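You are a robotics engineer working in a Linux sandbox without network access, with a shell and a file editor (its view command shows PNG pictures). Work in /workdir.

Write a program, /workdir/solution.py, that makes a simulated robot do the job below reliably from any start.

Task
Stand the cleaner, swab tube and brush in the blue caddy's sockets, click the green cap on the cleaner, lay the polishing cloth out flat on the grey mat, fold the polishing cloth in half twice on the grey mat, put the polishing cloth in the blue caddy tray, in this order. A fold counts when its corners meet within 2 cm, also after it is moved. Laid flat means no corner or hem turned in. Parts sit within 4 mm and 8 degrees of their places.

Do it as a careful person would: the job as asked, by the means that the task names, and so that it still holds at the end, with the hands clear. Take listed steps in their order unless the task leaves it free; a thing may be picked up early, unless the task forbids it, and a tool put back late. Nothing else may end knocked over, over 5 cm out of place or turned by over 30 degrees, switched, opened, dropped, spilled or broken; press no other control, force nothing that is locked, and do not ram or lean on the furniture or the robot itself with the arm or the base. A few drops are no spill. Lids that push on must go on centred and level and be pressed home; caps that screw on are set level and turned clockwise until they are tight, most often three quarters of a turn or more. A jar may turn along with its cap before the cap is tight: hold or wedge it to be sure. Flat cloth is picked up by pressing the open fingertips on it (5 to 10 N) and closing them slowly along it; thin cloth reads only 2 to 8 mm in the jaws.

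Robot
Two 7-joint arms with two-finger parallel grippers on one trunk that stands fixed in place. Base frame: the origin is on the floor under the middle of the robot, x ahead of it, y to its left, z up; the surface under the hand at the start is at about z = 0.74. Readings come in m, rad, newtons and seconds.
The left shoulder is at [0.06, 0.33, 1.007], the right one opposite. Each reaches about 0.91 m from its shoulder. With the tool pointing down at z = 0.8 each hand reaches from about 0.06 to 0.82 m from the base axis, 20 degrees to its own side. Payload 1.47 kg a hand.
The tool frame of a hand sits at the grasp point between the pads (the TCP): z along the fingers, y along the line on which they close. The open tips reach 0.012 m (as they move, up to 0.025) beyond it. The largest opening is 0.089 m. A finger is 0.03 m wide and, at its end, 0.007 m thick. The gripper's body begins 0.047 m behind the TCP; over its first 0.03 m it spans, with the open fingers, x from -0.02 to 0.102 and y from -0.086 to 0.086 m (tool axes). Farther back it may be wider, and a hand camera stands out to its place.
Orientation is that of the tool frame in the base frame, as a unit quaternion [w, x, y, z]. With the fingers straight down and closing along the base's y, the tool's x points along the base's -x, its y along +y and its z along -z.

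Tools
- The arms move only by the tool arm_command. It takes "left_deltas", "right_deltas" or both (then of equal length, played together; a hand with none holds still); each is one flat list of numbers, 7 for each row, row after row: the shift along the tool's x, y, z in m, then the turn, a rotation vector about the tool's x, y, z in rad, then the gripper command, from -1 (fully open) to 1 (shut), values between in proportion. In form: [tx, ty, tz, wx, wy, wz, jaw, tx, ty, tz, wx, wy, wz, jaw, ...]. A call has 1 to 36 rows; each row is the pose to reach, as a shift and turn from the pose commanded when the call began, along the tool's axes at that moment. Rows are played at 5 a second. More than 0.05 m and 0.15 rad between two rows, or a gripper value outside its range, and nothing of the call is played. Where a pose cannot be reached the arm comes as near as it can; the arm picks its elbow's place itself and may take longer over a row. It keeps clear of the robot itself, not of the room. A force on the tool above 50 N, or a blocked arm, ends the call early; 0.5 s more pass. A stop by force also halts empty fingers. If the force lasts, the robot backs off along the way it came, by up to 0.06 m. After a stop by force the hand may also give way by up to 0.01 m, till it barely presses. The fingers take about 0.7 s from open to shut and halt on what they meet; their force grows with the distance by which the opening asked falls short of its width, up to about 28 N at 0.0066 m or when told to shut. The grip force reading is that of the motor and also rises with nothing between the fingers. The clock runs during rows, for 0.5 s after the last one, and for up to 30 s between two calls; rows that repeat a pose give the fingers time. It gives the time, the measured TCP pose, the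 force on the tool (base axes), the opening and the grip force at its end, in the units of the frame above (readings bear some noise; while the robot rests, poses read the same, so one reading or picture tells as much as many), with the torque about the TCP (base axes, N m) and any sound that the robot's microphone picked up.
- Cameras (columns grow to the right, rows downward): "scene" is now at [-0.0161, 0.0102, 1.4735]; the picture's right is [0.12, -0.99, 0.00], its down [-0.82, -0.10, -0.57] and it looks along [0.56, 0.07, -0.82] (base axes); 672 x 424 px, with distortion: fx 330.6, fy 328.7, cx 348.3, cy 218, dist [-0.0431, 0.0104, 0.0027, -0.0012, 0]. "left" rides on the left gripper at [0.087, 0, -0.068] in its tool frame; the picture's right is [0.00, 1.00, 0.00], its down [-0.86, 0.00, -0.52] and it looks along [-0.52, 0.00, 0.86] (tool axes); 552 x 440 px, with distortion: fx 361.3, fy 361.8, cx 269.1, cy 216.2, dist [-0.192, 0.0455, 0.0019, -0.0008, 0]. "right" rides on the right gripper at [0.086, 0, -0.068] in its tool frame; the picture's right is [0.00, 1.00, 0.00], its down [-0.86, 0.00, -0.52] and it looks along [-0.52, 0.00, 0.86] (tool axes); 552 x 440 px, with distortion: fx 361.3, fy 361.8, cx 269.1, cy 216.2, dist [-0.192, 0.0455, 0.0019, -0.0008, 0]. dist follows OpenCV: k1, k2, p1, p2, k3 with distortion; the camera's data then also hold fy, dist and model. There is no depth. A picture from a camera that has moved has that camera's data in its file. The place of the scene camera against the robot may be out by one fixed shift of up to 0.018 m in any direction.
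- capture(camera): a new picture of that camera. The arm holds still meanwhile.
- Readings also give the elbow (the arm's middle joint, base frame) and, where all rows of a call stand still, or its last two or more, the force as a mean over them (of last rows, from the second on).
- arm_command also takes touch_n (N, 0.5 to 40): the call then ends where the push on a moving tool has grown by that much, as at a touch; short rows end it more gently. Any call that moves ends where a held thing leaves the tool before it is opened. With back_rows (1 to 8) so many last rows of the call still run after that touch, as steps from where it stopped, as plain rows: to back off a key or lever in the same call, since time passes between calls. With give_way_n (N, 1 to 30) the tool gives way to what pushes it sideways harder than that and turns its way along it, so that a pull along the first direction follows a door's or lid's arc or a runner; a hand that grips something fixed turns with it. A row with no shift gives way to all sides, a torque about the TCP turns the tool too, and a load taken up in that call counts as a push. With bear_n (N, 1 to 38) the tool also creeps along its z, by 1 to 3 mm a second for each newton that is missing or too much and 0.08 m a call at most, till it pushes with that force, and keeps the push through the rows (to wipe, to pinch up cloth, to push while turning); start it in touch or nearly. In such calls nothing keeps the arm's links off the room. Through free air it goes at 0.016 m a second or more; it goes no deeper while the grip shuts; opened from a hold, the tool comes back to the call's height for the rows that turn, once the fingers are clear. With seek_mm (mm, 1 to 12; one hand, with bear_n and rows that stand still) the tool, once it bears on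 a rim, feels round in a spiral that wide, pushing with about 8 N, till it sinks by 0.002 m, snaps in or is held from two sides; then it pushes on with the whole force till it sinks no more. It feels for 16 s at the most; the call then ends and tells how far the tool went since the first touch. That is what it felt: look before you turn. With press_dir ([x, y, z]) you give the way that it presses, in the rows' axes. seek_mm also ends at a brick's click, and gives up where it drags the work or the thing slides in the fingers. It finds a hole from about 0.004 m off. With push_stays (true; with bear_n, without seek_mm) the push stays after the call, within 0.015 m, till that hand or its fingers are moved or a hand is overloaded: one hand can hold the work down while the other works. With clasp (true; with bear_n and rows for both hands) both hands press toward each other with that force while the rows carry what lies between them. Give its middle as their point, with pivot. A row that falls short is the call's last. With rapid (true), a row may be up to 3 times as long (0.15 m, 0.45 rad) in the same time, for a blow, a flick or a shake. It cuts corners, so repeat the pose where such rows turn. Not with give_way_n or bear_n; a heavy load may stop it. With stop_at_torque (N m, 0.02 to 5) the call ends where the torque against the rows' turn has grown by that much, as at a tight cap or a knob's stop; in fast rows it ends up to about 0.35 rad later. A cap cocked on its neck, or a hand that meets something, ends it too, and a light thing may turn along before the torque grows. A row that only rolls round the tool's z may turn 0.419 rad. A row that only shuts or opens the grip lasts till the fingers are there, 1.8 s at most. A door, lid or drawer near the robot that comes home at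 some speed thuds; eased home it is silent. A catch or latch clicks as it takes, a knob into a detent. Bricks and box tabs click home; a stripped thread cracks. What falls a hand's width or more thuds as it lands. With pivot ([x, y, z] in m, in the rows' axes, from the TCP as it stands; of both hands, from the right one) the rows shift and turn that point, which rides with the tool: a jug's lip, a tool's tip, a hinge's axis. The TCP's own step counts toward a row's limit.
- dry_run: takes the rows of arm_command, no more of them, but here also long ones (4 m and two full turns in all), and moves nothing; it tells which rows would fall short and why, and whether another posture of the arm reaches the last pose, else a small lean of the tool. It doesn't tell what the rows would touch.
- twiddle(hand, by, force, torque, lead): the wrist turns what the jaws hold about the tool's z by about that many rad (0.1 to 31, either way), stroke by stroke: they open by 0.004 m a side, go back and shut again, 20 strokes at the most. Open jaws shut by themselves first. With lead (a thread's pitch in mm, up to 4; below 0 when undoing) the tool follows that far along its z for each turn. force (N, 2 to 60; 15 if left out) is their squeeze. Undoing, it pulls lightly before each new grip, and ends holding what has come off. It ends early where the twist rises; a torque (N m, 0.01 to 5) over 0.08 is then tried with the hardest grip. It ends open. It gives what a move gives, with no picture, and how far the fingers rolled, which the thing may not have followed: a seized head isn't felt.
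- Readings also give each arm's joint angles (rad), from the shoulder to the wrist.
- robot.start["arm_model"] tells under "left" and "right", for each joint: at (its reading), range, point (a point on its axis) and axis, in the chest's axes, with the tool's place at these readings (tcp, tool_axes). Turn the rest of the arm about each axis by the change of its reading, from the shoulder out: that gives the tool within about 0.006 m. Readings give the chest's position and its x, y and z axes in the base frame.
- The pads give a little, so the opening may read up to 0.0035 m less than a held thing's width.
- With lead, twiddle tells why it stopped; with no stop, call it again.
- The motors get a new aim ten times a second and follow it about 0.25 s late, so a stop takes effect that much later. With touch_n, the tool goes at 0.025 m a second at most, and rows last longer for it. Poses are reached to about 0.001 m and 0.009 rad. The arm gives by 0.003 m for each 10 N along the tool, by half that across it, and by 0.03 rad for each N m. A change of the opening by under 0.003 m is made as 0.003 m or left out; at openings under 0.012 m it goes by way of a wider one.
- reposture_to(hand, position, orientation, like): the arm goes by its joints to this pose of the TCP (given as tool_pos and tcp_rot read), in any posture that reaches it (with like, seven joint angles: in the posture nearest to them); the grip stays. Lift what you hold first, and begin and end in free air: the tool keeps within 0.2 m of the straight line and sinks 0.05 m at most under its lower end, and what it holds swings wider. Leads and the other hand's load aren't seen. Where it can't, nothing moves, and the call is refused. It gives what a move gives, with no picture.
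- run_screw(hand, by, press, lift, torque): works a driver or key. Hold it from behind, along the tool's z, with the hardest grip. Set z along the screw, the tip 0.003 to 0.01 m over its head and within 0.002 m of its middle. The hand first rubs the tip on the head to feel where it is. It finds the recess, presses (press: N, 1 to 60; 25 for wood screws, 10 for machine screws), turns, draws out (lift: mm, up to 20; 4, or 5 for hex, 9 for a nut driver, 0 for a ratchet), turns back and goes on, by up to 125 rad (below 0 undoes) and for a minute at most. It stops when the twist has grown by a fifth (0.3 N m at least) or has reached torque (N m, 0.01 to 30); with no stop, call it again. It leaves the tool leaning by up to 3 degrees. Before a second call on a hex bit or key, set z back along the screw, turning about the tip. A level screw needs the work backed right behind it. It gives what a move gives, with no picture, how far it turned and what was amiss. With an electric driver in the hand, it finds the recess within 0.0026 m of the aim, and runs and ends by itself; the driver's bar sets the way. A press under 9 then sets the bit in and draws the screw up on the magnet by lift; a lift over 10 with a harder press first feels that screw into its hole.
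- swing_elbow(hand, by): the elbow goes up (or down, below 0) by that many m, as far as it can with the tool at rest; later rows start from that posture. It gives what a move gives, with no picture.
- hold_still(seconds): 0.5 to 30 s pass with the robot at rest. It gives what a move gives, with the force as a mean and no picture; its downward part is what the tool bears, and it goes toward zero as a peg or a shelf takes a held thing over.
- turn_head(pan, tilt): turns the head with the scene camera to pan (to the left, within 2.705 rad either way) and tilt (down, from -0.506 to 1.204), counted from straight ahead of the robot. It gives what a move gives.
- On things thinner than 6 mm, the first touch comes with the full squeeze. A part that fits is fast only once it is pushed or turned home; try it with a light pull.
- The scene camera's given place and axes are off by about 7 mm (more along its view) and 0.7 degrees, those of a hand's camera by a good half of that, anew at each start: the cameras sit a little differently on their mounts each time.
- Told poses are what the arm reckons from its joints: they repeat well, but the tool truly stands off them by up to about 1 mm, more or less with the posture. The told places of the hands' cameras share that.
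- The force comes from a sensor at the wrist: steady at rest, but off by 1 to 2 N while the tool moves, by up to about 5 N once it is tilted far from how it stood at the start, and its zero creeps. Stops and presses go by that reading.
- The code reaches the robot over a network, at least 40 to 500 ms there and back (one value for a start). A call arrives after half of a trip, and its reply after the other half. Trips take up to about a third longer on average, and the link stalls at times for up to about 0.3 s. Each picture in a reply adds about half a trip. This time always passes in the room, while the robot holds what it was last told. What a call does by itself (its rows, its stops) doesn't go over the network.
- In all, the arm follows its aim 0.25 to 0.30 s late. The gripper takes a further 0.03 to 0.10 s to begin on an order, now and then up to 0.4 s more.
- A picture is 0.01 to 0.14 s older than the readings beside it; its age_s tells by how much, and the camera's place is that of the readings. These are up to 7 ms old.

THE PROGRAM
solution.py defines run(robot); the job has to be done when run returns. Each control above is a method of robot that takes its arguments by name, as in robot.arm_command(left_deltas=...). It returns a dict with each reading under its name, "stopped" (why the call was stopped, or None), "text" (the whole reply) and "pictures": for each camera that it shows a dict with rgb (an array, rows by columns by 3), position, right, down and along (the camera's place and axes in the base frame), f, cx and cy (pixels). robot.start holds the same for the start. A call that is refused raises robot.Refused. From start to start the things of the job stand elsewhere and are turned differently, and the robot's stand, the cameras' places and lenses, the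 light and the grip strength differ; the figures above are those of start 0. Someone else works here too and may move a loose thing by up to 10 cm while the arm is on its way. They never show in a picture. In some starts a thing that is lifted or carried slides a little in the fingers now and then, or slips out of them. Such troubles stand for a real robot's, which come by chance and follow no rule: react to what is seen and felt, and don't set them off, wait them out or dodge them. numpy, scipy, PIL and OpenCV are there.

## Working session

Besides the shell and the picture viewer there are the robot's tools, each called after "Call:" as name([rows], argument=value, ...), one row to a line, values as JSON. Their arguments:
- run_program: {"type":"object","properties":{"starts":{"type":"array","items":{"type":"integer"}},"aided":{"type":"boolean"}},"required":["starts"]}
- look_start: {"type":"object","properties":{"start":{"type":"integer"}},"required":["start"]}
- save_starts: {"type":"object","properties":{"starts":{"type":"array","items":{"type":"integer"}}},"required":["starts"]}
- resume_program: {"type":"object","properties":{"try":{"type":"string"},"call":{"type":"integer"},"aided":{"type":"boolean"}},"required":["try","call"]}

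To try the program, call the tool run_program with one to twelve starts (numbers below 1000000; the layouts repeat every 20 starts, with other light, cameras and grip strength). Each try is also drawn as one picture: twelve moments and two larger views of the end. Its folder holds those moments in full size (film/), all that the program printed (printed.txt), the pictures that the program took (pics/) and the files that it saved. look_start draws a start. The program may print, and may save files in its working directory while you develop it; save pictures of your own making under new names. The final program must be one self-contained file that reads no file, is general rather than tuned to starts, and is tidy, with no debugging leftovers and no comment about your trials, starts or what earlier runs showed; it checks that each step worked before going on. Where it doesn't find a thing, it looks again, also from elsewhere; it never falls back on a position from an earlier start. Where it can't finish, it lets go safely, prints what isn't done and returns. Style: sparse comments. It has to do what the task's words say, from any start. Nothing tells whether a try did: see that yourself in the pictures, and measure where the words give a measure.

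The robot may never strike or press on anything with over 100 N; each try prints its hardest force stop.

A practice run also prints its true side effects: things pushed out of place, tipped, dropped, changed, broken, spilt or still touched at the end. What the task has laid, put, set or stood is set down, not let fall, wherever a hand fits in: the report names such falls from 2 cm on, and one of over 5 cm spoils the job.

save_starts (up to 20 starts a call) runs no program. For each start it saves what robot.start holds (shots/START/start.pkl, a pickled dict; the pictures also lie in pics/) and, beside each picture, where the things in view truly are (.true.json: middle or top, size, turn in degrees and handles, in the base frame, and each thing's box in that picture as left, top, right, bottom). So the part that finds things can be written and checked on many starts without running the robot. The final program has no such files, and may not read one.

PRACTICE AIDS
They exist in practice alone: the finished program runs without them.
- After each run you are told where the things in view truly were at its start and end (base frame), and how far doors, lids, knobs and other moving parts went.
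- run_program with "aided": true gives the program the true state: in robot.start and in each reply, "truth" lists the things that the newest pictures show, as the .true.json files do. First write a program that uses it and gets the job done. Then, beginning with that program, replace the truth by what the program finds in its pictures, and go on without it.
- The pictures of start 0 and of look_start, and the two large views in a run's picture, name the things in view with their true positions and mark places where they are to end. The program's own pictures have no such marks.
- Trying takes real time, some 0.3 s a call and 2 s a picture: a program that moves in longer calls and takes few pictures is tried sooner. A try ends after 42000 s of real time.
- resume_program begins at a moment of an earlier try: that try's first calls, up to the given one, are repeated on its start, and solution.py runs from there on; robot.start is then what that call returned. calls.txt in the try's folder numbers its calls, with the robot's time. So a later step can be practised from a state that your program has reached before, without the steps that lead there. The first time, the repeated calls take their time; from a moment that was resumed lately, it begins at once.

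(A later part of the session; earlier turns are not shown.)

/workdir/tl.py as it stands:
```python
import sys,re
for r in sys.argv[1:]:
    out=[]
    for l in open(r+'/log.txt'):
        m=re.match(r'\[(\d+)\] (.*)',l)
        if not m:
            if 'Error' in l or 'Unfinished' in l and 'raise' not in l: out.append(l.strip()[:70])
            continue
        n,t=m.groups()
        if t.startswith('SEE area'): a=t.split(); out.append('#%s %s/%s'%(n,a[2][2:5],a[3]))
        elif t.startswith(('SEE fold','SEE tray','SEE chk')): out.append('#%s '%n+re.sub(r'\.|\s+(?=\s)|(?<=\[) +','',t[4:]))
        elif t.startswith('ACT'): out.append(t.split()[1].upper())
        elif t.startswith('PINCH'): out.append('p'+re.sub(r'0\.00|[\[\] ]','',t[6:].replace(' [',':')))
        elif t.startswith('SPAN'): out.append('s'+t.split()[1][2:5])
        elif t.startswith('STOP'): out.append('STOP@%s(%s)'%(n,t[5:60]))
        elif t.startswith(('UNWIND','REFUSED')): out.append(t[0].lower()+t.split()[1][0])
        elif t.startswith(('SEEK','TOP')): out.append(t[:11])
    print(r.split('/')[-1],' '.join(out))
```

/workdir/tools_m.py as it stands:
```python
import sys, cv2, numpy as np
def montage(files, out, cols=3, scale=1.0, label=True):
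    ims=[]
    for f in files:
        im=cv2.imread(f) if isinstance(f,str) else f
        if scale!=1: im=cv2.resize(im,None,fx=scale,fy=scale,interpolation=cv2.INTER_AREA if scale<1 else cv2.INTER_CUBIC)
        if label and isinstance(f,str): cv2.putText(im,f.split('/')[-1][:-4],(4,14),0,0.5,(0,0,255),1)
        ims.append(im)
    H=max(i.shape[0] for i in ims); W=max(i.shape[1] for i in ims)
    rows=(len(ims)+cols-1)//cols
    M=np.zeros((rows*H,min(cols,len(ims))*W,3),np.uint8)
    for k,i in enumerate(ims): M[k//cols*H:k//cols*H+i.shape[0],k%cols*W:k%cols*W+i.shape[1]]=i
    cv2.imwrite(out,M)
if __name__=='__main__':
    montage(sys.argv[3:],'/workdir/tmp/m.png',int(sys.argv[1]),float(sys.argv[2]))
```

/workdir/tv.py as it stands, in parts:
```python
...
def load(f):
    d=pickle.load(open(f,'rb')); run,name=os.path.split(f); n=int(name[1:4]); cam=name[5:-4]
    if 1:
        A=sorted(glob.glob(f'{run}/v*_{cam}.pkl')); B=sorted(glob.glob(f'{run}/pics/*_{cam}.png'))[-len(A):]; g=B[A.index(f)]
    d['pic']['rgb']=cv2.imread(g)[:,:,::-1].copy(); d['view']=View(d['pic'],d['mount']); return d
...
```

Call:
run_program(starts=[160,161,162,163,164,165,172,173,174,176,177,179], aided=true)

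```text
start 160: the program ran to its end; ended at 689 s after 224 calls; force stops 0; side effects: none; picture: runs/042_start160/film.png
truly, at the start (base frame, m): screen cleaner middle [0.37, -0.151, 0.791], turned -142.0 degrees; swab tube middle [0.369, -0.209, 0.779], turned -95.0 degrees; dust brush middle [0.379, -0.258, 0.79], turned -109.0 degrees; cleaner cap middle [0.378, -0.349, 0.754], turned -97.0 degrees; polishing cloth middle [0.536, 0.263, 0.756], its own corners [[0.495, 0.224, 0.741], [0.555, 0.179, 0.755], [0.592, 0.328, 0.743], [0.468, 0.287, 0.741]], 27% lying open; grey mat top [0.52, 0.04, 0.74], turned -90.0 degrees; blue caddy tray top [0.525, -0.265, 0.744], turned -90.0 degrees; cleaning caddy middle [0.553, -0.265, 0.756], turned -90.0 degrees; dead battery middle [0.416, 0.438, 0.742], turned -90.0 degrees; bench supply middle [0.546, -0.53, 0.81], turned -90.0 degrees
truly, at the end (base frame, m): screen cleaner middle [0.652, -0.199, 0.795], turned 127.0 degrees; swab tube middle [0.652, -0.268, 0.783], turned 79.0 degrees; dust brush middle [0.652, -0.33, 0.794], turned -130.0 degrees; cleaner cap middle [0.652, -0.199, 0.837], turned -103.0 degrees; polishing cloth middle [0.519, -0.26, 0.748], its own corners [[0.451, -0.187, 0.748], [0.449, -0.191, 0.749], [0.449, -0.194, 0.745], [0.454, -0.189, 0.746]], 26% lying open; grey mat top [0.52, 0.04, 0.74], turned -90.0 degrees; blue caddy tray top [0.524, -0.264, 0.744], turned -90.0 degrees; dead battery middle [0.416, 0.438, 0.742], turned -90.0 degrees; smartphone cover middle [0.435, 0.52, 0.744], turned -90.0 degrees; bench supply middle [0.546, -0.53, 0.81], turned -90.0 degrees; cleaning caddy middle [0.552, -0.264, 0.756], turned -90.0 degrees; coil plate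 middle [0.555, 0.52, 0.743], turned -90.0 degrees; red test lead middle [0.38, -0.566, 0.743]; black test lead middle [0.275, -0.566, 0.743]; connector bracket middle [0.625, 0.52, 0.742], turned -90.0 degrees; new battery middle [0.426, 0.775, 0.754], turned -90.0 degrees

start 161: the program ran to its end; ended at 731 s after 247 calls; force stops 0; side effects: none; picture: runs/042_start161/film.png
truly, at the start (base frame, m): screen cleaner middle [0.389, -0.086, 0.791], turned -120.0 degrees; swab tube middle [0.371, -0.373, 0.779], turned -76.0 degrees; dust brush middle [0.379, -0.426, 0.79], turned -94.0 degrees; cleaner cap middle [0.375, -0.236, 0.754], turned -48.0 degrees; polishing cloth middle [0.466, 0.209, 0.756], its own corners [[0.438, 0.166, 0.741], [0.502, 0.13, 0.755], [0.538, 0.319, 0.741], [0.4, 0.211, 0.743]], 27% lying open; grey mat top [0.52, -0.01, 0.74], turned -90.0 degrees; blue caddy tray top [0.525, -0.315, 0.744], turned -90.0 degrees; cleaning caddy middle [0.553, -0.315, 0.756], turned -90.0 degrees; bench supply middle [0.546, -0.58, 0.81], turned -90.0 degrees; red test lead middle [0.38, -0.616, 0.743]; dead battery middle [0.416, 0.388, 0.742], turned -90.0 degrees; black test lead middle [0.275, -0.616, 0.743]
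truly, at the end (base frame, m): screen cleaner middle [0.65, -0.251, 0.795], turned -121.0 degrees; swab tube middle [0.651, -0.32, 0.783], turned 99.0 degrees; dust brush middle [0.652, -0.383, 0.794], turned -90.0 degrees; cleaner cap middle [0.65, -0.251, 0.837], turned 179.0 degrees; polishing cloth middle [0.519, -0.318, 0.748], its own corners [[0.443, -0.255, 0.745], [0.451, -0.247, 0.75], [0.453, -0.246, 0.751], [0.451, -0.247, 0.753]], 27% lying open; grey mat top [0.52, -0.01, 0.74], turned -90.0 degrees; blue caddy tray top [0.523, -0.318, 0.744], turned -89.0 degrees; dead battery middle [0.416, 0.388, 0.742], turned -90.0 degrees; smartphone cover middle [0.435, 0.47, 0.744], turned -90.0 degrees; bench supply middle [0.546, -0.58, 0.81], turned -90.0 degrees; cleaning caddy middle [0.551, -0.318, 0.756], turned -89.0 degrees; coil plate middle [0.555, 0.47, 0.743], turned -90.0 degrees; red test lead middle [0.38, -0.616, 0.743]; black test lead middle [0.275, -0.616, 0.743]; connector bracket middle [0.625, 0.47, 0.742], turned -90.0 degrees; new battery middle [0.426, 0.725, 0.754], turned -90.0 degrees

start 162: the program ran to its end; ended at 679 s after 236 calls; force stops 0; side effects: none; picture: runs/042_start162/film.png
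truly, at the start (base frame, m): screen cleaner middle [0.334, -0.077, 0.791], turned -174.0 degrees; swab tube middle [0.319, 0.024, 0.779], turned 59.0 degrees; dust brush middle [0.353, -0.272, 0.79], turned -119.0 degrees; cleaner cap middle [0.386, -0.15, 0.754], turned 160.0 degrees; polishing cloth middle [0.481, 0.357, 0.756], its own corners [[0.452, 0.328, 0.741], [0.505, 0.28, 0.752], [0.574, 0.447, 0.741], [0.433, 0.388, 0.741]], 25% lying open; grey mat top [0.52, 0.14, 0.74], turned -90.0 degrees; blue caddy tray top [0.525, -0.165, 0.744], turned -90.0 degrees; cleaning caddy middle [0.553, -0.165, 0.756], turned -90.0 degrees; bench supply middle [0.545, -0.43, 0.81], turned -90.0 degrees; dead battery middle [0.417, 0.538, 0.742], turned -90.0 degrees; red test lead middle [0.38, -0.467, 0.743]
truly, at the end (base frame, m): screen cleaner middle [0.652, -0.099, 0.795], turned -168.0 degrees; swab tube middle [0.651, -0.168, 0.783], turned 41.0 degrees; dust brush middle [0.651, -0.231, 0.794], turned -118.0 degrees; cleaner cap middle [0.652, -0.099, 0.837], turned 156.0 degrees; polishing cloth middle [0.549, 0.311, 0.75], its own corners [[0.585, 0.124, 0.741], [0.495, 0.339, 0.741], [0.452, 0.44, 0.746], [0.523, 0.31, 0.758]], 34% lying open; grey mat top [0.52, 0.14, 0.74], turned -90.0 degrees; blue caddy tray top [0.524, -0.164, 0.744], turned -90.0 degrees; dead battery middle [0.417, 0.538, 0.742], turned -90.0 degrees; smartphone cover middle [0.435, 0.62, 0.744], turned -90.0 degrees; bench supply middle [0.545, -0.43, 0.81], turned -90.0 degrees; cleaning caddy middle [0.552, -0.165, 0.756], turned -90.0 degrees; coil plate middle [0.555, 0.62, 0.743], turned -90.0 degrees; red test lead middle [0.38, -0.467, 0.743]; black test lead middle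 [0.275, -0.466, 0.743]; connector bracket middle [0.625, 0.62, 0.742], turned -90.0 degrees; new battery middle [0.427, 0.875, 0.754], turned -90.0 degrees
Stopped, because the cloth is not laid flat. Not done: lay the cloth flat, fold it twice and put it in the tray.

start 163: the program ran to its end; ended at 694 s after 237 calls; force stops 0; side effects: none; picture: runs/042_start163/film.png
truly, at the start (base frame, m): screen cleaner middle [0.314, -0.329, 0.791], turned 24.0 degrees; swab tube middle [0.331, -0.442, 0.779], turned 94.0 degrees; dust brush middle [0.327, -0.396, 0.79], turned -88.0 degrees; cleaner cap middle [0.274, -0.435, 0.754], turned 124.0 degrees; polishing cloth middle [0.501, 0.234, 0.756], its own corners [[0.453, 0.215, 0.741], [0.491, 0.149, 0.754], [0.616, 0.293, 0.741], [0.463, 0.289, 0.741]], 26% lying open; grey mat top [0.47, -0.01, 0.74], turned -90.0 degrees; blue caddy tray top [0.475, -0.315, 0.744], turned -90.0 degrees; cleaning caddy middle [0.503, -0.315, 0.756], turned -90.0 degrees; bench supply middle [0.496, -0.58, 0.81], turned -90.0 degrees; red test lead middle [0.33, -0.616, 0.743]
truly, at the end (base frame, m): screen cleaner middle [0.6, -0.248, 0.795], turned -61.0 degrees; swab tube middle [0.599, -0.318, 0.783], turned 60.0 degrees; dust brush middle [0.599, -0.38, 0.794], turned -60.0 degrees; cleaner cap middle [0.6, -0.248, 0.837], turned 144.0 degrees; polishing cloth middle [0.469, -0.31, 0.748], its own corners [[0.402, -0.237, 0.748], [0.4, -0.243, 0.745], [0.402, -0.243, 0.752], [0.404, -0.236, 0.749]], 26% lying open; grey mat top [0.47, -0.01, 0.74], turned -90.0 degrees; blue caddy tray top [0.472, -0.314, 0.744], turned -90.0 degrees; dead battery middle [0.366, 0.388, 0.742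], turned -90.0 degrees; smartphone cover middle [0.385, 0.47, 0.744], turned -90.0 degrees; bench supply middle [0.496, -0.58, 0.81], turned -90.0 degrees; cleaning caddy middle [0.5, -0.314, 0.756], turned -90.0 degrees; coil plate middle [0.505, 0.47, 0.743], turned -90.0 degrees; connector bracket middle [0.575, 0.47, 0.742], turned -90.0 degrees; red test lead middle [0.33, -0.616, 0.743]; black test lead middle [0.225, -0.616, 0.743]; bench meter middle [0.5, -0.75, 0.79], turned -90.0 degrees

start 164: the program ran to its end; ended at 811 s after 247 calls; force stops 0; side effects: none; picture: runs/042_start164/film.png
truly, at the start (base frame, m): screen cleaner middle [0.359, -0.248, 0.791], turned 18.0 degrees; swab tube middle [0.356, -0.167, 0.779], turned -74.0 degrees; dust brush middle [0.331, -0.349, 0.79], turned -80.0 degrees; cleaner cap middle [0.369, -0.304, 0.754], turned 9.0 degrees; polishing cloth middle [0.563, 0.293, 0.757], its own corners [[0.515, 0.271, 0.741], [0.558, 0.207, 0.742], [0.631, 0.341, 0.741], [0.507, 0.336, 0.741]], 25% lying open; grey mat top [0.52, 0.04, 0.74], turned -90.0 degrees; blue caddy tray top [0.525, -0.265, 0.744], turned -90.0 degrees; cleaning caddy middle [0.553, -0.265, 0.756], turned -90.0 degrees; bench supply middle [0.546, -0.53, 0.81], turned -90.0 degrees; dead battery middle [0.416, 0.438, 0.742], turned -90.0 degrees
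truly, at the end (base frame, m): screen cleaner middle [0.648, -0.19, 0.795], turned -47.0 degrees; swab tube middle [0.649, -0.259, 0.783], turned -66.0 degrees; dust brush middle [0.65, -0.322, 0.794], turned -46.0 degrees; cleaner cap middle [0.648, -0.19, 0.838], turned 3.0 degrees; polishing cloth middle [0.517, -0.256, 0.748], its own corners [[0.445, -0.19, 0.745], [0.452, -0.183, 0.748], [0.447, -0.182, 0.748], [0.447, -0.186, 0.752]], 26% lying open; grey mat top [0.52, 0.04, 0.74], turned -90.0 degrees; blue caddy tray top [0.521, -0.258, 0.744], turned -89.0 degrees; dead battery middle [0.416, 0.438, 0.742], turned -90.0 degrees; smartphone cover middle [0.435, 0.52, 0.744], turned -90.0 degrees; bench supply middle [0.546, -0.53, 0.81], turned -90.0 degrees; cleaning caddy middle [0.549, -0.257, 0.756], turned -89.0 degrees; coil plate middle [0.555, 0.52, 0.743], turned -90.0 degrees; red test lead middle [0.38, -0.566, 0.743]; black test lead middle [0.275, -0.566, 0.743]; connector bracket middle [0.625, 0.52, 0.742], turned -90.0 degrees; new battery middle [0.426, 0.775, 0.754], turned -90.0 degrees

start 165: the program ran to its end; ended at 625 s after 215 calls; force stops 0; side effects: none; picture: runs/042_start165/film.png
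truly, at the start (base frame, m): screen cleaner middle [0.325, -0.28, 0.791], turned -158.0 degrees; swab tube middle [0.302, -0.218, 0.779], turned -124.0 degrees; dust brush middle [0.33, -0.348, 0.79], turned -97.0 degrees; cleaner cap middle [0.314, -0.416, 0.754], turned 96.0 degrees; polishing cloth middle [0.446, 0.241, 0.756], its own corners [[0.394, 0.224, 0.741], [0.415, 0.157, 0.748], [0.576, 0.285, 0.741], [0.393, 0.288, 0.741]], 29% lying open; grey mat top [0.47, -0.01, 0.74], turned -90.0 degrees; blue caddy tray top [0.475, -0.315, 0.744], turned -90.0 degrees; cleaning caddy middle [0.503, -0.315, 0.756], turned -90.0 degrees; bench supply middle [0.496, -0.58, 0.81], turned -90.0 degrees; dead battery middle [0.366, 0.388, 0.742], turned -90.0 degrees
truly, at the end (base frame, m): screen cleaner middle [0.604, -0.251, 0.795], turned -104.0 degrees; swab tube middle [0.601, -0.319, 0.783], turned -121.0 degrees; dust brush middle [0.6, -0.382, 0.794], turned -111.0 degrees; cleaner cap middle [0.604, -0.251, 0.837], turned -115.0 degrees; polishing cloth middle [0.472, -0.312, 0.748], its own corners [[0.407, -0.235, 0.745], [0.405, -0.242, 0.745], [0.404, -0.246, 0.75], [0.408, -0.233, 0.748]], 27% lying open; grey mat top [0.47, -0.01, 0.74], turned -90.0 degrees; blue caddy tray top [0.474, -0.313, 0.744], turned -92.0 degrees; dead battery middle [0.366, 0.388, 0.742], turned -90.0 degrees; smartphone cover middle [0.385, 0.47, 0.744], turned -90.0 degrees; bench supply middle [0.496, -0.58, 0.81], turned -90.0 degrees; cleaning caddy middle [0.502, -0.314, 0.756], turned -92.0 degrees; coil plate middle [0.505, 0.47, 0.743], turned -90.0 degrees; connector bracket middle [0.575, 0.47, 0.742], turned -90.0 degrees; red test lead middle [0.33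, -0.616, 0.743]; black test lead middle [0.225, -0.616, 0.743]; bench meter middle [0.5, -0.75, 0.79], turned -90.0 degrees

start 172: the program ran to its end; ended at 658 s after 214 calls; force stops 0; side effects: none; picture: runs/042_start172/film.png
truly, at the start (base frame, m): screen cleaner middle [0.412, -0.252, 0.791], turned -108.0 degrees; swab tube middle [0.41, -0.394, 0.779], turned -85.0 degrees; dust brush middle [0.439, -0.466, 0.79], turned -92.0 degrees; cleaner cap middle [0.419, -0.32, 0.754], turned -71.0 degrees; polishing cloth middle [0.569, 0.145, 0.756], its own corners [[0.523, 0.128, 0.741], [0.561, 0.062, 0.753], [0.688, 0.193, 0.741], [0.523, 0.198, 0.741]], 28% lying open; grey mat top [0.57, -0.06, 0.74], turned -90.0 degrees; blue caddy tray top [0.575, -0.365, 0.744], turned -90.0 degrees; dead battery middle [0.466, 0.338, 0.742], turned -90.0 degrees; cleaning caddy middle [0.603, -0.365, 0.756], turned -90.0 degrees; smartphone cover middle [0.485, 0.42, 0.744], turned -90.0 degrees; coil plate middle [0.605, 0.42, 0.743], turned -90.0 degrees
truly, at the end (base frame, m): screen cleaner middle [0.703, -0.298, 0.795], turned 174.0 degrees; swab tube middle [0.703, -0.366, 0.783], turned -79.0 degrees; dust brush middle [0.704, -0.429, 0.794], turned -98.0 degrees; cleaner cap middle [0.703, -0.298, 0.837], turned -75.0 degrees; polishing cloth middle [0.572, -0.363, 0.748], its own corners [[0.511, -0.284, 0.747], [0.508, -0.289, 0.745], [0.494, -0.308, 0.745], [0.511, -0.283, 0.749]], 27% lying open; grey mat top [0.57, -0.06, 0.74], turned -90.0 degrees; blue caddy tray top [0.575, -0.364, 0.744], turned -90.0 degrees; dead battery middle [0.466, 0.338, 0.742], turned -90.0 degrees; smartphone cover middle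 [0.485, 0.42, 0.744], turned -90.0 degrees; bench supply middle [0.596, -0.63, 0.81], turned -90.0 degrees; black test lead middle [0.325, -0.666, 0.743]; red test lead middle [0.43, -0.666, 0.743]; cleaning caddy middle [0.603, -0.364, 0.756], turned -90.0 degrees; coil plate middle [0.605, 0.42, 0.743], turned -90.0 degrees; connector bracket middle [0.675, 0.42, 0.742], turned -90.0 degrees

start 173: the program ran to its end; ended at 578 s after 193 calls; force stops 0; side effects: none; picture: runs/042_start173/film.png
truly, at the start (base frame, m): screen cleaner middle [0.357, -0.076, 0.791], turned -83.0 degrees; swab tube middle [0.359, -0.183, 0.779], turned -101.0 degrees; dust brush middle [0.357, -0.243, 0.79], turned -53.0 degrees; cleaner cap middle [0.387, -0.132, 0.754], turned -86.0 degrees; polishing cloth middle [0.511, 0.389, 0.757], its own corners [[0.469, 0.345, 0.741], [0.538, 0.306, 0.756], [0.598, 0.487, 0.741], [0.444, 0.405, 0.755]], 30% lying open; grey mat top [0.52, 0.14, 0.74], turned -90.0 degrees; blue caddy tray top [0.525, -0.165, 0.744], turned -90.0 degrees; cleaning caddy middle [0.553, -0.165, 0.756], turned -90.0 degrees; dead battery middle [0.416, 0.538, 0.742], turned -90.0 degrees
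truly, at the end (base frame, m): screen cleaner middle [0.653, -0.097, 0.795], turned 165.0 degrees; swab tube middle [0.654, -0.166, 0.783], turned 75.0 degrees; dust brush middle [0.654, -0.229, 0.794], turned -50.0 degrees; cleaner cap middle [0.653, -0.097, 0.838], turned -78.0 degrees; polishing cloth middle [0.504, 0.168, 0.746], its own corners [[0.429, 0.061, 0.741], [0.428, 0.067, 0.742], [0.444, 0.272, 0.742], [0.445, 0.275, 0.741]], 37% lying open; grey mat top [0.52, 0.14, 0.74], turned -90.0 degrees; blue caddy tray top [0.525, -0.164, 0.744], turned -90.0 degrees; dead battery middle [0.416, 0.538, 0.742], turned -90.0 degrees; smartphone cover middle [0.435, 0.62, 0.744], turned -90.0 degrees; bench supply middle [0.546, -0.43, 0.81], turned -90.0 degrees; cleaning caddy middle [0.553, -0.164, 0.756], turned -90.0 degrees; coil plate middle [0.555, 0.62, 0.743], turned -90.0 degrees; red test lead middle [0.38, -0.466, 0.743]; black test lead middle [0.275, -0.466, 0.743]; connector bracket middle [0.625, 0.62, 0.742], turned -90.0 degrees; new battery middle [0.426, 0.875, 0.754], turned -90.0 degrees

start 174: the program ran to its end; ended at 657 s after 223 calls; force stops 0; side effects: none; picture: runs/042_start174/film.png
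truly, at the start (base frame, m): screen cleaner middle [0.404, -0.188, 0.791], turned 57.0 degrees; swab tube middle [0.403, -0.3, 0.779], turned 142.0 degrees; dust brush middle [0.419, -0.243, 0.79], turned -64.0 degrees; cleaner cap middle [0.38, -0.392, 0.754], turned -8.0 degrees; polishing cloth middle [0.618, 0.264, 0.757], its own corners [[0.553, 0.256, 0.741], [0.587, 0.181, 0.747], [0.701, 0.295, 0.741], [0.577, 0.323, 0.741]], 25% lying open; grey mat top [0.57, 0.04, 0.74], turned -90.0 degrees; blue caddy tray top [0.575, -0.265, 0.744], turned -90.0 degrees; cleaning caddy middle [0.603, -0.265, 0.756], turned -90.0 degrees; bench supply middle [0.596, -0.53, 0.81], turned -90.0 degrees; dead battery middle [0.466, 0.438, 0.742], turned -90.0 degrees; red test lead middle [0.43, -0.566, 0.743]
truly, at the end (base frame, m): screen cleaner middle [0.7, -0.188, 0.795], turned -45.0 degrees; swab tube middle [0.7, -0.256, 0.783], turned 132.0 degrees; dust brush middle [0.7, -0.32, 0.794], turned -59.0 degrees; cleaner cap middle [0.7, -0.188, 0.837], turned -1.0 degrees; polishing cloth middle [0.569, -0.252, 0.748], its own corners [[0.501, -0.18, 0.746], [0.502, -0.178, 0.752], [0.499, -0.18, 0.753], [0.499, -0.185, 0.745]], 26% lying open; grey mat top [0.57, 0.04, 0.74], turned -90.0 degrees; blue caddy tray top [0.572, -0.252, 0.744], turned -91.0 degrees; dead battery middle [0.466, 0.438, 0.742], turned -90.0 degrees; smartphone cover middle [0.485, 0.52, 0.744], turned -90.0 degrees; bench supply middle [0.596, -0.53, 0.81], turned -90.0 degrees; black test lead middle [0.325, -0.566, 0.743]; red test lead middle [0.43, -0.566, 0.743]; cleaning caddy middle [0.6, -0.252, 0.756], turned -91.0 degrees; coil plate middle [0.605, 0.52, 0.743], turned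 -90.0 degrees; connector bracket middle [0.675, 0.52, 0.742], turned -90.0 degrees

start 176: the program ran to its end; ended at 615 s after 214 calls; force stops 0; side effects: none; picture: runs/042_start176/film.png
truly, at the start (base frame, m): screen cleaner middle [0.325, -0.229, 0.791], turned -148.0 degrees; swab tube middle [0.385, -0.298, 0.779], turned -95.0 degrees; dust brush middle [0.368, -0.363, 0.79], turned -102.0 degrees; cleaner cap middle [0.32, -0.323, 0.754], turned -164.0 degrees; polishing cloth middle [0.554, 0.275, 0.757], its own corners [[0.495, 0.247, 0.741], [0.53, 0.18, 0.749], [0.641, 0.332, 0.741], [0.504, 0.343, 0.765]], 32% lying open; grey mat top [0.52, 0.04, 0.74], turned -90.0 degrees; blue caddy tray top [0.525, -0.265, 0.744], turned -90.0 degrees; cleaning caddy middle [0.553, -0.265, 0.756], turned -90.0 degrees; dead battery middle [0.416, 0.438, 0.742], turned -90.0 degrees; bench supply middle [0.546, -0.53, 0.81], turned -90.0 degrees; red test lead middle [0.38, -0.566, 0.743]; smartphone cover middle [0.435, 0.52, 0.744], turned -90.0 degrees
truly, at the end (base frame, m): screen cleaner middle [0.655, -0.199, 0.795], turned -151.0 degrees; swab tube middle [0.653, -0.269, 0.783], turned 123.0 degrees; dust brush middle [0.651, -0.331, 0.794], turned -147.0 degrees; cleaner cap middle [0.655, -0.199, 0.837], turned -144.0 degrees; polishing cloth middle [0.519, -0.262, 0.748], its own corners [[0.449, -0.19, 0.747], [0.449, -0.194, 0.745], [0.448, -0.194, 0.749], [0.452, -0.188, 0.748]], 25% lying open; grey mat top [0.52, 0.04, 0.74], turned -90.0 degrees; blue caddy tray top [0.525, -0.262, 0.744], turned -92.0 degrees; dead battery middle [0.416, 0.438, 0.742], turned -90.0 degrees; smartphone cover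 middle [0.435, 0.52, 0.744], turned -90.0 degrees; bench supply middle [0.546, -0.53, 0.81], turned -90.0 degrees; cleaning caddy middle [0.553, -0.263, 0.756], turned -92.0 degrees; coil plate middle [0.555, 0.52, 0.743], turned -90.0 degrees; red test lead middle [0.38, -0.566, 0.743]; black test lead middle [0.275, -0.566, 0.743]; connector bracket middle [0.625, 0.52, 0.742], turned -90.0 degrees; new battery middle [0.426, 0.775, 0.754], turned -90.0 degrees

start 177: the program ran to its end; ended at 603 s after 217 calls; force stops 0; side effects: none; picture: runs/042_start177/film.png
truly, at the start (base frame, m): screen cleaner middle [0.342, -0.255, 0.791], turned -141.0 degrees; swab tube middle [0.389, -0.398, 0.779], turned 104.0 degrees; dust brush middle [0.336, -0.435, 0.79], turned -92.0 degrees; cleaner cap middle [0.344, -0.329, 0.754], turned -74.0 degrees; polishing cloth middle [0.574, 0.15, 0.758], its own corners [[0.52, 0.123, 0.741], [0.585, 0.059, 0.752], [0.663, 0.223, 0.741], [0.529, 0.188, 0.743]], 26% lying open; grey mat top [0.52, -0.06, 0.74], turned -90.0 degrees; blue caddy tray top [0.525, -0.365, 0.744], turned -90.0 degrees; bench supply middle [0.546, -0.63, 0.81], turned -90.0 degrees; cleaning caddy middle [0.553, -0.365, 0.756], turned -90.0 degrees; red test lead middle [0.38, -0.666, 0.743]; bench meter middle [0.55, -0.8, 0.79], turned -90.0 degrees
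truly, at the end (base frame, m): screen cleaner middle [0.653, -0.304, 0.795], turned -81.0 degrees; swab tube middle [0.651, -0.373, 0.783], turned 121.0 degrees; dust brush middle [0.649, -0.436, 0.794], turned -92.0 degrees; cleaner cap middle [0.653, -0.304, 0.838], turned -122.0 degrees; polishing cloth middle [0.518, -0.364, 0.748], its own corners [[0.45, -0.291, 0.747], [0.452, -0.296, 0.745], [0.445, -0.294, 0.751], [0.449, -0.29, 0.748]], 25% lying open; grey mat top [0.52, -0.06, 0.74], turned -90.0 degrees; blue caddy tray top [0.523, -0.367, 0.744], turned -92.0 degrees; dead battery middle [0.416, 0.338, 0.742], turned -90.0 degrees; smartphone cover middle [0.435, 0.42, 0.744], turned -90.0 degrees; bench supply middle [0.546, -0.63, 0.81], turned -90.0 degrees; cleaning caddy middle [0.551, -0.367, 0.756], turned -92.0 degrees; coil plate middle [0.555, 0.42, 0.743], turned -90.0 degrees; red test lead middle [0.38, -0.666, 0.743]; black test lead middle [0.275, -0.666, 0.743]; connector bracket middle [0.625, 0.42, 0.742], turned -90.0 degrees; new battery middle [0.426, 0.675, 0.754], turned -90.0 degrees

start 179: the program ran to its end; ended at 812 s after 272 calls; force stops 0; side effects: none; picture: runs/042_start179/film.png
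truly, at the start (base frame, m): screen cleaner middle [0.417, -0.118, 0.791], turned 22.0 degrees; swab tube middle [0.368, 0.069, 0.779], turned -60.0 degrees; dust brush middle [0.444, -0.301, 0.79], turned -62.0 degrees; cleaner cap middle [0.359, -0.153, 0.754], turned -97.0 degrees; polishing cloth middle [0.552, 0.302, 0.756], its own corners [[0.516, 0.27, 0.741], [0.572, 0.221, 0.753], [0.653, 0.388, 0.741], [0.495, 0.334, 0.741]], 25% lying open; grey mat top [0.57, 0.09, 0.74], turned -90.0 degrees; blue caddy tray top [0.575, -0.215, 0.744], turned -90.0 degrees; cleaning caddy middle [0.603, -0.215, 0.756], turned -90.0 degrees; bench supply middle [0.596, -0.48, 0.81], turned -90.0 degrees; dead battery middle [0.466, 0.488, 0.742], turned -90.0 degrees; red test lead middle [0.43, -0.516, 0.743]; black test lead middle [0.325, -0.516, 0.743]
truly, at the end (base frame, m): screen cleaner middle [0.702, -0.15, 0.795], turned 9.0 degrees; swab tube middle [0.702, -0.22, 0.783], turned -78.0 degrees; dust brush middle [0.701, -0.282, 0.794], turned -65.0 degrees; cleaner cap middle [0.702, -0.15, 0.837], turned -117.0 degrees; polishing cloth middle [0.57, -0.213, 0.748], its own corners [[0.501, -0.141, 0.748], [0.505, -0.145, 0.758], [0.495, -0.15, 0.746], [0.5, -0.143, 0.747]], 25% lying open; grey mat top [0.57, 0.09, 0.74], turned -90.0 degrees; blue caddy tray top [0.574, -0.216, 0.744], turned -90.0 degrees; dead battery middle [0.466, 0.488, 0.742], turned -90.0 degrees; smartphone cover middle [0.485, 0.57, 0.744], turned -90.0 degrees; bench supply middle [0.596, -0.48, 0.81], turned -90.0 degrees; black test lead middle [0.325, -0.516, 0.743]; red test lead middle [0.43, -0.516, 0.743]; cleaning caddy middle [0.602, -0.216, 0.756], turned -90.0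 degrees; coil plate middle [0.605, 0.57, 0.743], turned -90.0 degrees; connector bracket middle [0.675, 0.57, 0.742], turned -90.0 degrees
```

```bash
cd /workdir; python tl.py runs/042_* | sed 's/ u[lr]//g; s/ SEEK [-0-9.]*//g; s/ s[0-9][0-9][0-9]//g'; python tmp/off.py runs/042_* | sed 's/ | /|/g'; for r in runs/042_*; do echo -n "${r: -3} "; grep -h "SEE area\|ACT uncurl" $r/log.txt | grep -B1 -A1 uncurl | sed -E 's/.* z (\[[^]]*\]).*/\1/; s/.*ACT uncurl/->/' | tr -d '\n.'; echo; done
```

```text
042_start160 #109 023/0.27 OPEN p0:24 p0:17 #126 040/0.48 OPEN p0:24 p0:31 #143 059/0.68 HEM p0:24,24 #153 072/0.83 WIPE #159 086/0.99 UNCURL #171 087/1.0 p0:24,24 #183 fold1 G5 150x302 a442 c8 p0:41 #190 fold-tent G5 170x268 a383 c8 phem:48 pmid:43 pend:43 #210 fold2 G12 152x155 a230 c13 pshut:41 pscoop:41 pin:41 #223 tray G8 150x153 a227 c7
042_start161 #113 024/0.27 OPEN p0:24 p1:2 #134 044/0.52 OPEN p0:24 p0:33 #151 055/0.63 HEM p0:24,29 #161 073/0.83 WIPE #167 086/0.97 WIPE #173 088/0.99 SHIFT #178 088/0.98 UNCURL #190 088/0.98 p0:24,24 #204 fold1 G6 151x304 a450 c4 p0:4 #211 fold-tent G6 172x273 a391 c4 phem:4 pmid:44 pend:44 #231 fold2 G17 155x156 a231 c19 pshut:44 pscoop:4 pin:4 #246 tray G15 154x156 a231 c16
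042_start162 #110 021/0.25 OPEN p0:24 p0:24 #127 049/0.58 HEM p0:21,24 #137 054/0.63 HEM p0:24,24 #147 052/0.6 OPEN p0:35 p0:18 #166 037/0.45 OPEN p0:24 p1:21 #185 037/0.44 OPEN p0:24 STOP@192(pinch False) #197 027/0.33 OPEN p0:32 p1:18 #216 035/0.41 OPEN p0:38 p1:0.0 #235 029/0.34
042_start163 #121 022/0.26 OPEN p0:29 p0:23 #140 069/0.81 WIPE #146 071/0.83 WIPE #154 073/0.85 HEM p0:23,23 #164 072/0.83 WIPE #170 085/0.98 UNCURL #182 087/1.0 p0:23,23 #194 fold1 G3 149x298 a439 c5 p0:43 #201 fold-tent G3 168x261 a373 c8 phem:49 pmid:4 pend:4 #221 fold2 G13 149x155 a224 c12 pshut:43 pscoop:4 pin:4 #236 tray G9 150x151 a223 c5
042_start164 TOP 0.00109 #115 021/0.25 OPEN p0:35 p0:0.0 #132 026/0.31 OPEN p0:2 p0:25 #149 042/0.49 OPEN p0:25 p0:25 #166 081/0.93 SMOOTH #175 086/0.99 SHIFT #182 086/0.97 UNCURL #194 087/0.99 p0:25,25 #206 fold1 G7 150x301 a445 c10 p0:4 #213 fold-tent G8 169x270 a382 c11 phem:45 pmid:4 pend:4 #233 fold2 G15 151x157 a229 c9 pshut:47 pscoop:4 pin:45 #246 tray G10 151x154 a226 c6
042_start165 #113 025/0.29 OPEN p0:24 p0:6 #130 047/0.56 HEM p0:24,24 #140 071/0.83 WIPE #146 086/0.98 UNCURL #158 086/0.99 p0:24,24 #172 fold1 G5 150x299 a440 c5 p0:55 #179 fold-tent G6 168x266 a380 c4 phem:41 pmid:43 pend:41 #201 fold2 G14 150x155 a224 c12 pshut:43 pscoop:41 pin:41 #214 tray G14 150x155 a225 c4
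042_start172 #112 023/0.28 OPEN p0:23 p0:36 #129 048/0.57 HEM p0:23,23 #139 073/0.85 WIPE #147 086/0.99 UNCURL #159 087/1.0 p0:23,23 #173 fold1 G6 150x300 a441 c5 p0:53 #180 fold-tent G5 168x273 a386 c4 phem:43 pmid:4 pend:4 #200 fold2 G13 155x156 a230 c15 pshut:4 pscoop:4 pin:4 #213 tray G30 157x159 a233 c32 REDO
042_start173 TOP 0.00109 #117 025/0.3 OPEN p0:24 p0:24 #134 056/0.65 HEM p0:24,27 #144 072/0.82 WIPE #150 086/0.97 UNCURL #162 087/0.99 p0:24,24 #174 fold1 G8 150x301 a444 c5 p0:41 #181 fold-tent G7 172x269 a380 c5 phem:43 pmid:0.0108 #192 fold2 G215 158x215 a318 c5 REDO
042_start174 #112 021/0.25 OPEN p0:4 p0:15 #129 050/0.59 HEM p0:25,25 #139 072/0.84 WIPE #145 086/0.98 SMOOTH #156 087/1.0 UNCURL #168 087/1.0 p0:25,25 #180 fold1 G8 151x300 a444 c4 p0:4 #187 fold-tent G8 175x276 a381 c3 phem:4 pmid:47 pend:37 #207 fold2 G22 151x158 a226 c13 pshut:43 pscoop:43 pin:43 #222 tray G10 150x152 a222 c5
042_start176 #110 027/0.32 OPEN p0:24 STOP@114(fell short) STOP@116(fell short) p0:2 #131 055/0.63 HEM p0:24,24 #141 073/0.84 WIPE #147 087/0.99 UNCURL #159 088/1.0 p0:24,24 #171 fold1 G6 150x302 a449 c6 p0:41 #178 fold-tent G5 171x269 a385 c4 phem:48 pmid:41 pend:41 #198 fold2 G12 154x156 a230 c12 pshut:41 pscoop:41 pin:41 #213 tray G7 152x153 a228 c8
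042_start177 TOP 0.00129 #117 023/0.26 OPEN p0:24 p0:24 #134 048/0.57 HEM p0:24,27 #146 074/0.85 WIPE #152 088/1.0 UNCURL #164 089/1.0 p0:24,24 #176 fold1 G7 151x303 a450 c4 p0:4 #183 fold-tent G7 171x273 a389 c3 phem:48 pmid:44 pend:44 #203 fold2 G13 157x159 a237 c14 pshut:44 pscoop:44 pin:44 #216 tray G9 153x157 a230 c8
042_start179 #124 022/0.25 OPEN p0:28 p0:2 #141 052/0.62 HEM p0:25,17 #153 025/0.29 OPEN p0:28 p0:25 #172 042/0.49 OPEN p0:31 p0:31 #189 062/0.71 HEM p0:25,25 #199 072/0.83 WIPE #205 086/0.98 UNCURL #217 086/0.99 p0:25,25 #229 fold1 G9 150x300 a440 c4 p0:39 #236 fold-tent G10 171x270 a384 c3 phem:45 pmid:39 pend:39 #256 fold2 G14 150x157 a227 c16 pshut:39 pscoop:39 pin:39 #271 tray G16 151x152 a224 c12

160 old1 4,0|tent 4,0|hem 4,0|mid 4,0|hang 10,7 b3 g26/26|strai 6,7 b4 g12/12|pivot 5,6 b6 g13/13|drag 5,6 b5 g12/12|fold2 8,6 b5 g12/12|shut 8,7 b4 g12/12|scoop 7,6 b4 g11/11|in 4,5 b2 g7/8|tray 4,5 b2 g7/7|
161 old1 -1,-2|tent -2,-1|hem -1,-2|mid -1,-2|hang 2,0 b3 g32/32|strai 1,9 b2 g16/16|pivot 0,8 b2 g17/17|drag 0,9 b1 g16/16|fold2 2,9 b1 g16/16|shut 2,9 b1 g16/16|scoop 2,8 b2 g16/16|in 2,8 b1 g13/14|tray 1,8 b1 g13/14|
163 old1 0,2|tent 2,2|hem 2,3|mid 3,3|hang 9,7 b-1 g34/34|strai 8,9 b2 g13/13|pivot 6,9 b3 g13/14|drag 6,10 b1 g13/13|fold2 8,10 b1 g13/13|shut 9,9 b1 g12/12|scoop 9,10 b1 g12/12|in 7,6 b1 g8/9|tray 7,6 b1 g8/9|
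164 old1 6,-4|tent 6,-3|hem 4,1|mid 4,0|hang 7,7 b1 g30/30|strai 5,10 b3 g14/15|pivot 3,10 b3 g14/14|drag 3,10 b3 g14/14|fold2 6,10 b3 g14/15|shut 8,10 b3 g14/15|scoop 7,10 b2 g14/15|in 5,7 b1 g9/10|tray 4,7 b1 g9/10|
165 old1 -1,5|tent 1,5|hem 1,4|mid 2,5|hang 8,9 b-1 g23/23|strai 5,10 b2 g13/13|pivot 4,11 b3 g15/15|drag 3,10 b2 g13/13|fold2 7,10 b3 g14/14|shut 9,10 b3 g14/14|scoop 12,10 b3 g14/14|in 16,7 b2 g16/16|tray 13,7 b2 g13/13|
172 old1 -1,4|tent -1,4|hem 1,2|mid 2,1|hang 7,7 b-1 g19/19|strai 6,8 b1 g11/11|pivot 4,8 b1 g10/11|drag 4,8 b1 g10/11|fold2 8,8 b1 g12/12|shut 10,8 b1 g13/13|scoop 13,8 b1 g17/17|in 27,4 b1 g31/32|tray 25,5 b1 g30/30|
173 old1 2,7|tent 3,6|hem 3,7|mid 3,6|fold2 3,-6 b214 g214/214|
174 old1 -3,4|tent -3,3|hem 1,4|mid 1,3|hang 9,8 b1 g42/42|strai 5,10 b5 g18/19|pivot 2,13 b9 g22/23|drag 2,13 b9 g23/23|fold2 5,13 b7 g21/22|shut 5,13 b4 g18/19|scoop 5,13 b4 g18/19|in 2,4 b3 g7/10|tray 2,5 b2 g7/10|
176 old1 0,-1|tent 0,0|hem 1,0|mid 1,0|hang 9,7 b-1 g28/28|strai 6,9 b3 g13/13|pivot 5,9 b3 g13/13|drag 5,9 b3 g13/13|fold2 7,8 b3 g12/12|shut 8,8 b2 g10/11|scoop 8,8 b2 g11/11|in 6,4 b2 g7/7|tray 6,4 b2 g7/7|
177 old1 -1,7|tent -1,6|hem 2,5|mid 2,5|hang 7,8 b0 g32/32|strai 5,9 b1 g13/15|pivot 4,8 b2 g13/14|drag 4,9 b1 g13/14|fold2 7,8 b2 g11/13|shut 8,8 b2 g12/13|scoop 7,8 b2 g11/13|in 4,5 b1 g8/10|tray 4,5 b1 g7/9|
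179 old1 2,0|tent 2,-1|hem 4,1|mid 4,2|hang 10,2 b1 g45/45|strai 5,7 b3 g13/13|pivot 6,8 b4 g14/14|drag 5,7 b3 g14/14|fold2 8,7 b3 g14/14|shut 8,8 b3 g14/14|scoop 8,8 b3 g14/14|in 5,7 b2 g10/15|tray 4,7 b2 g11/16|
160 [11  1  3 18]->[4 1 2 8]
161 [ 3 17 13  2]->[ 3 17  7  1]
162 
163 [15  1  1 10]->[8 1 1 2]
164 [1 1 8 1]->[1 2 7 1]
165 [ 4  1  1 10]->[1 1 1 6]
172 [10  1  1 15]->[6 1 1 8]
173 [14  1  1 12]->[9 1 1 4]
174 [2 3 1 7]->[2 2 2 7]
176 [13  1  1 11]->[8 1 1 4]
177 [16  1  1 13]->[9 1 1 7]
179 [13 12  1 19]->[8 8 1 5]
```

```bash
cd /workdir && cat tools_raw.py | head -30; for s in 172 165 160 176; do grep -h "LOC scoop\|LOC in " runs/042_start$s/log.txt | cut -c1-5 | tr -d '[]\n'; echo; done
```

```text
import sys,glob
from tv import *
R=sorted(glob.glob('runs/*'),key=os.path.getmtime)[-1]
fs=sorted(glob.glob(R+'/v*_left.pkl')+glob.glob(R+'/v*_right.pkl'))[int(sys.argv[1]):]
x0,y0,x1,y1=map(int,sys.argv[2:6]); s=float(sys.argv[6])
montage([cv2.resize(load(f)['pic']['rgb'][y0:y1,x0:x1,::-1],None,fx=s,fy=s,interpolation=cv2.INTER_CUBIC) for f in fs],'tmp/m.png',int(sys.argv[7]))
208210
209211
218220
208210
```

```bash
cd /workdir && python - <<'E'
from tv import *
fs=[f'runs/042_start{s}/v{n}_right.pkl' for ns in (0,1) for s,n in [(172,208+2*ns),(165,209+2*ns),(160,218+2*ns),(176,208+2*ns)]]
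montage([cv2.resize(load(f)['pic']['rgb'][60:400,60:500,::-1],None,fx=0.9,fy=0.9,interpolation=cv2.INTER_CUBIC) for f in fs],'tmp/m.png',4)
E
```

```text
(no output)
```

View /workdir/tmp/m.png

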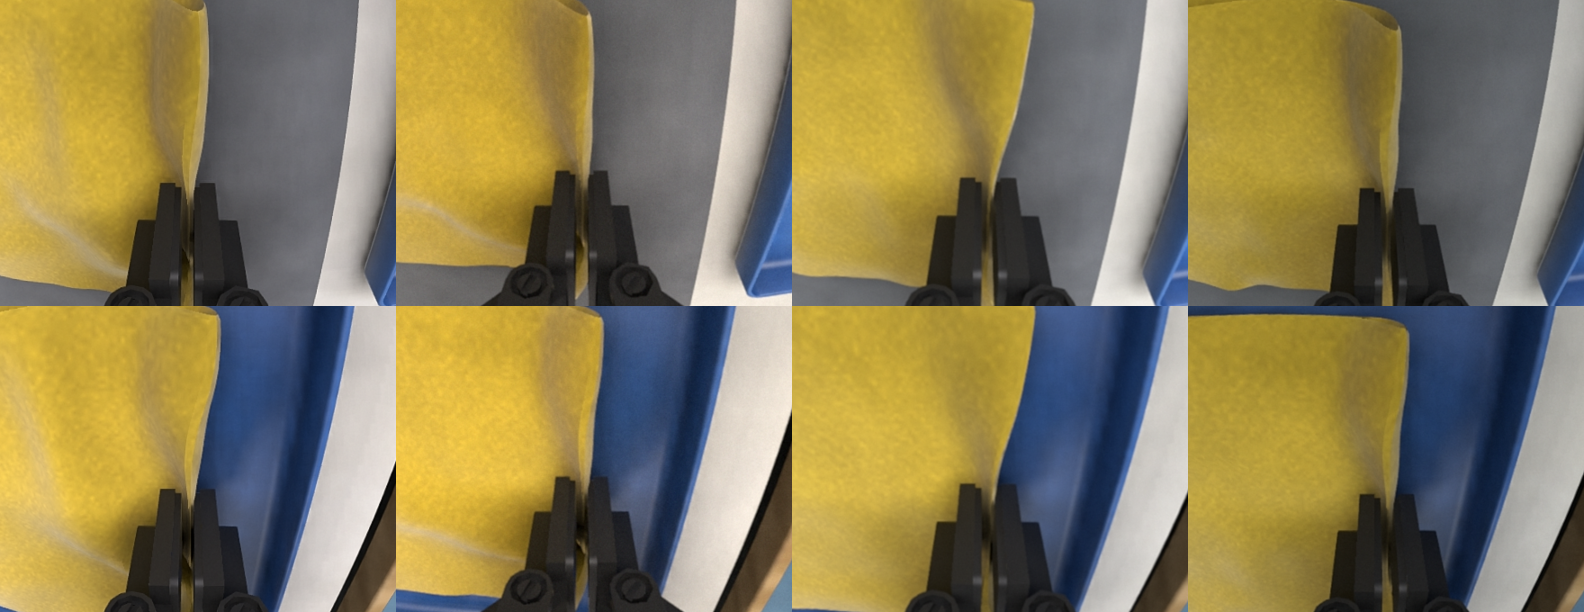

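```bash
cd /workdir && python tv.py 4 0.11 0.0006 runs/042_start172/v213_right.pkl runs/042_start165/v214_right.pkl runs/042_start161/v246_right.pkl runs/042_start179/v271_right.pkl runs/042_start173/v181_left.pkl runs/042_start173/v192_left.pkl runs/042_start174/v207_left.pkl runs/042_start161/v231_left.pkl
```

```text
(no output)
```

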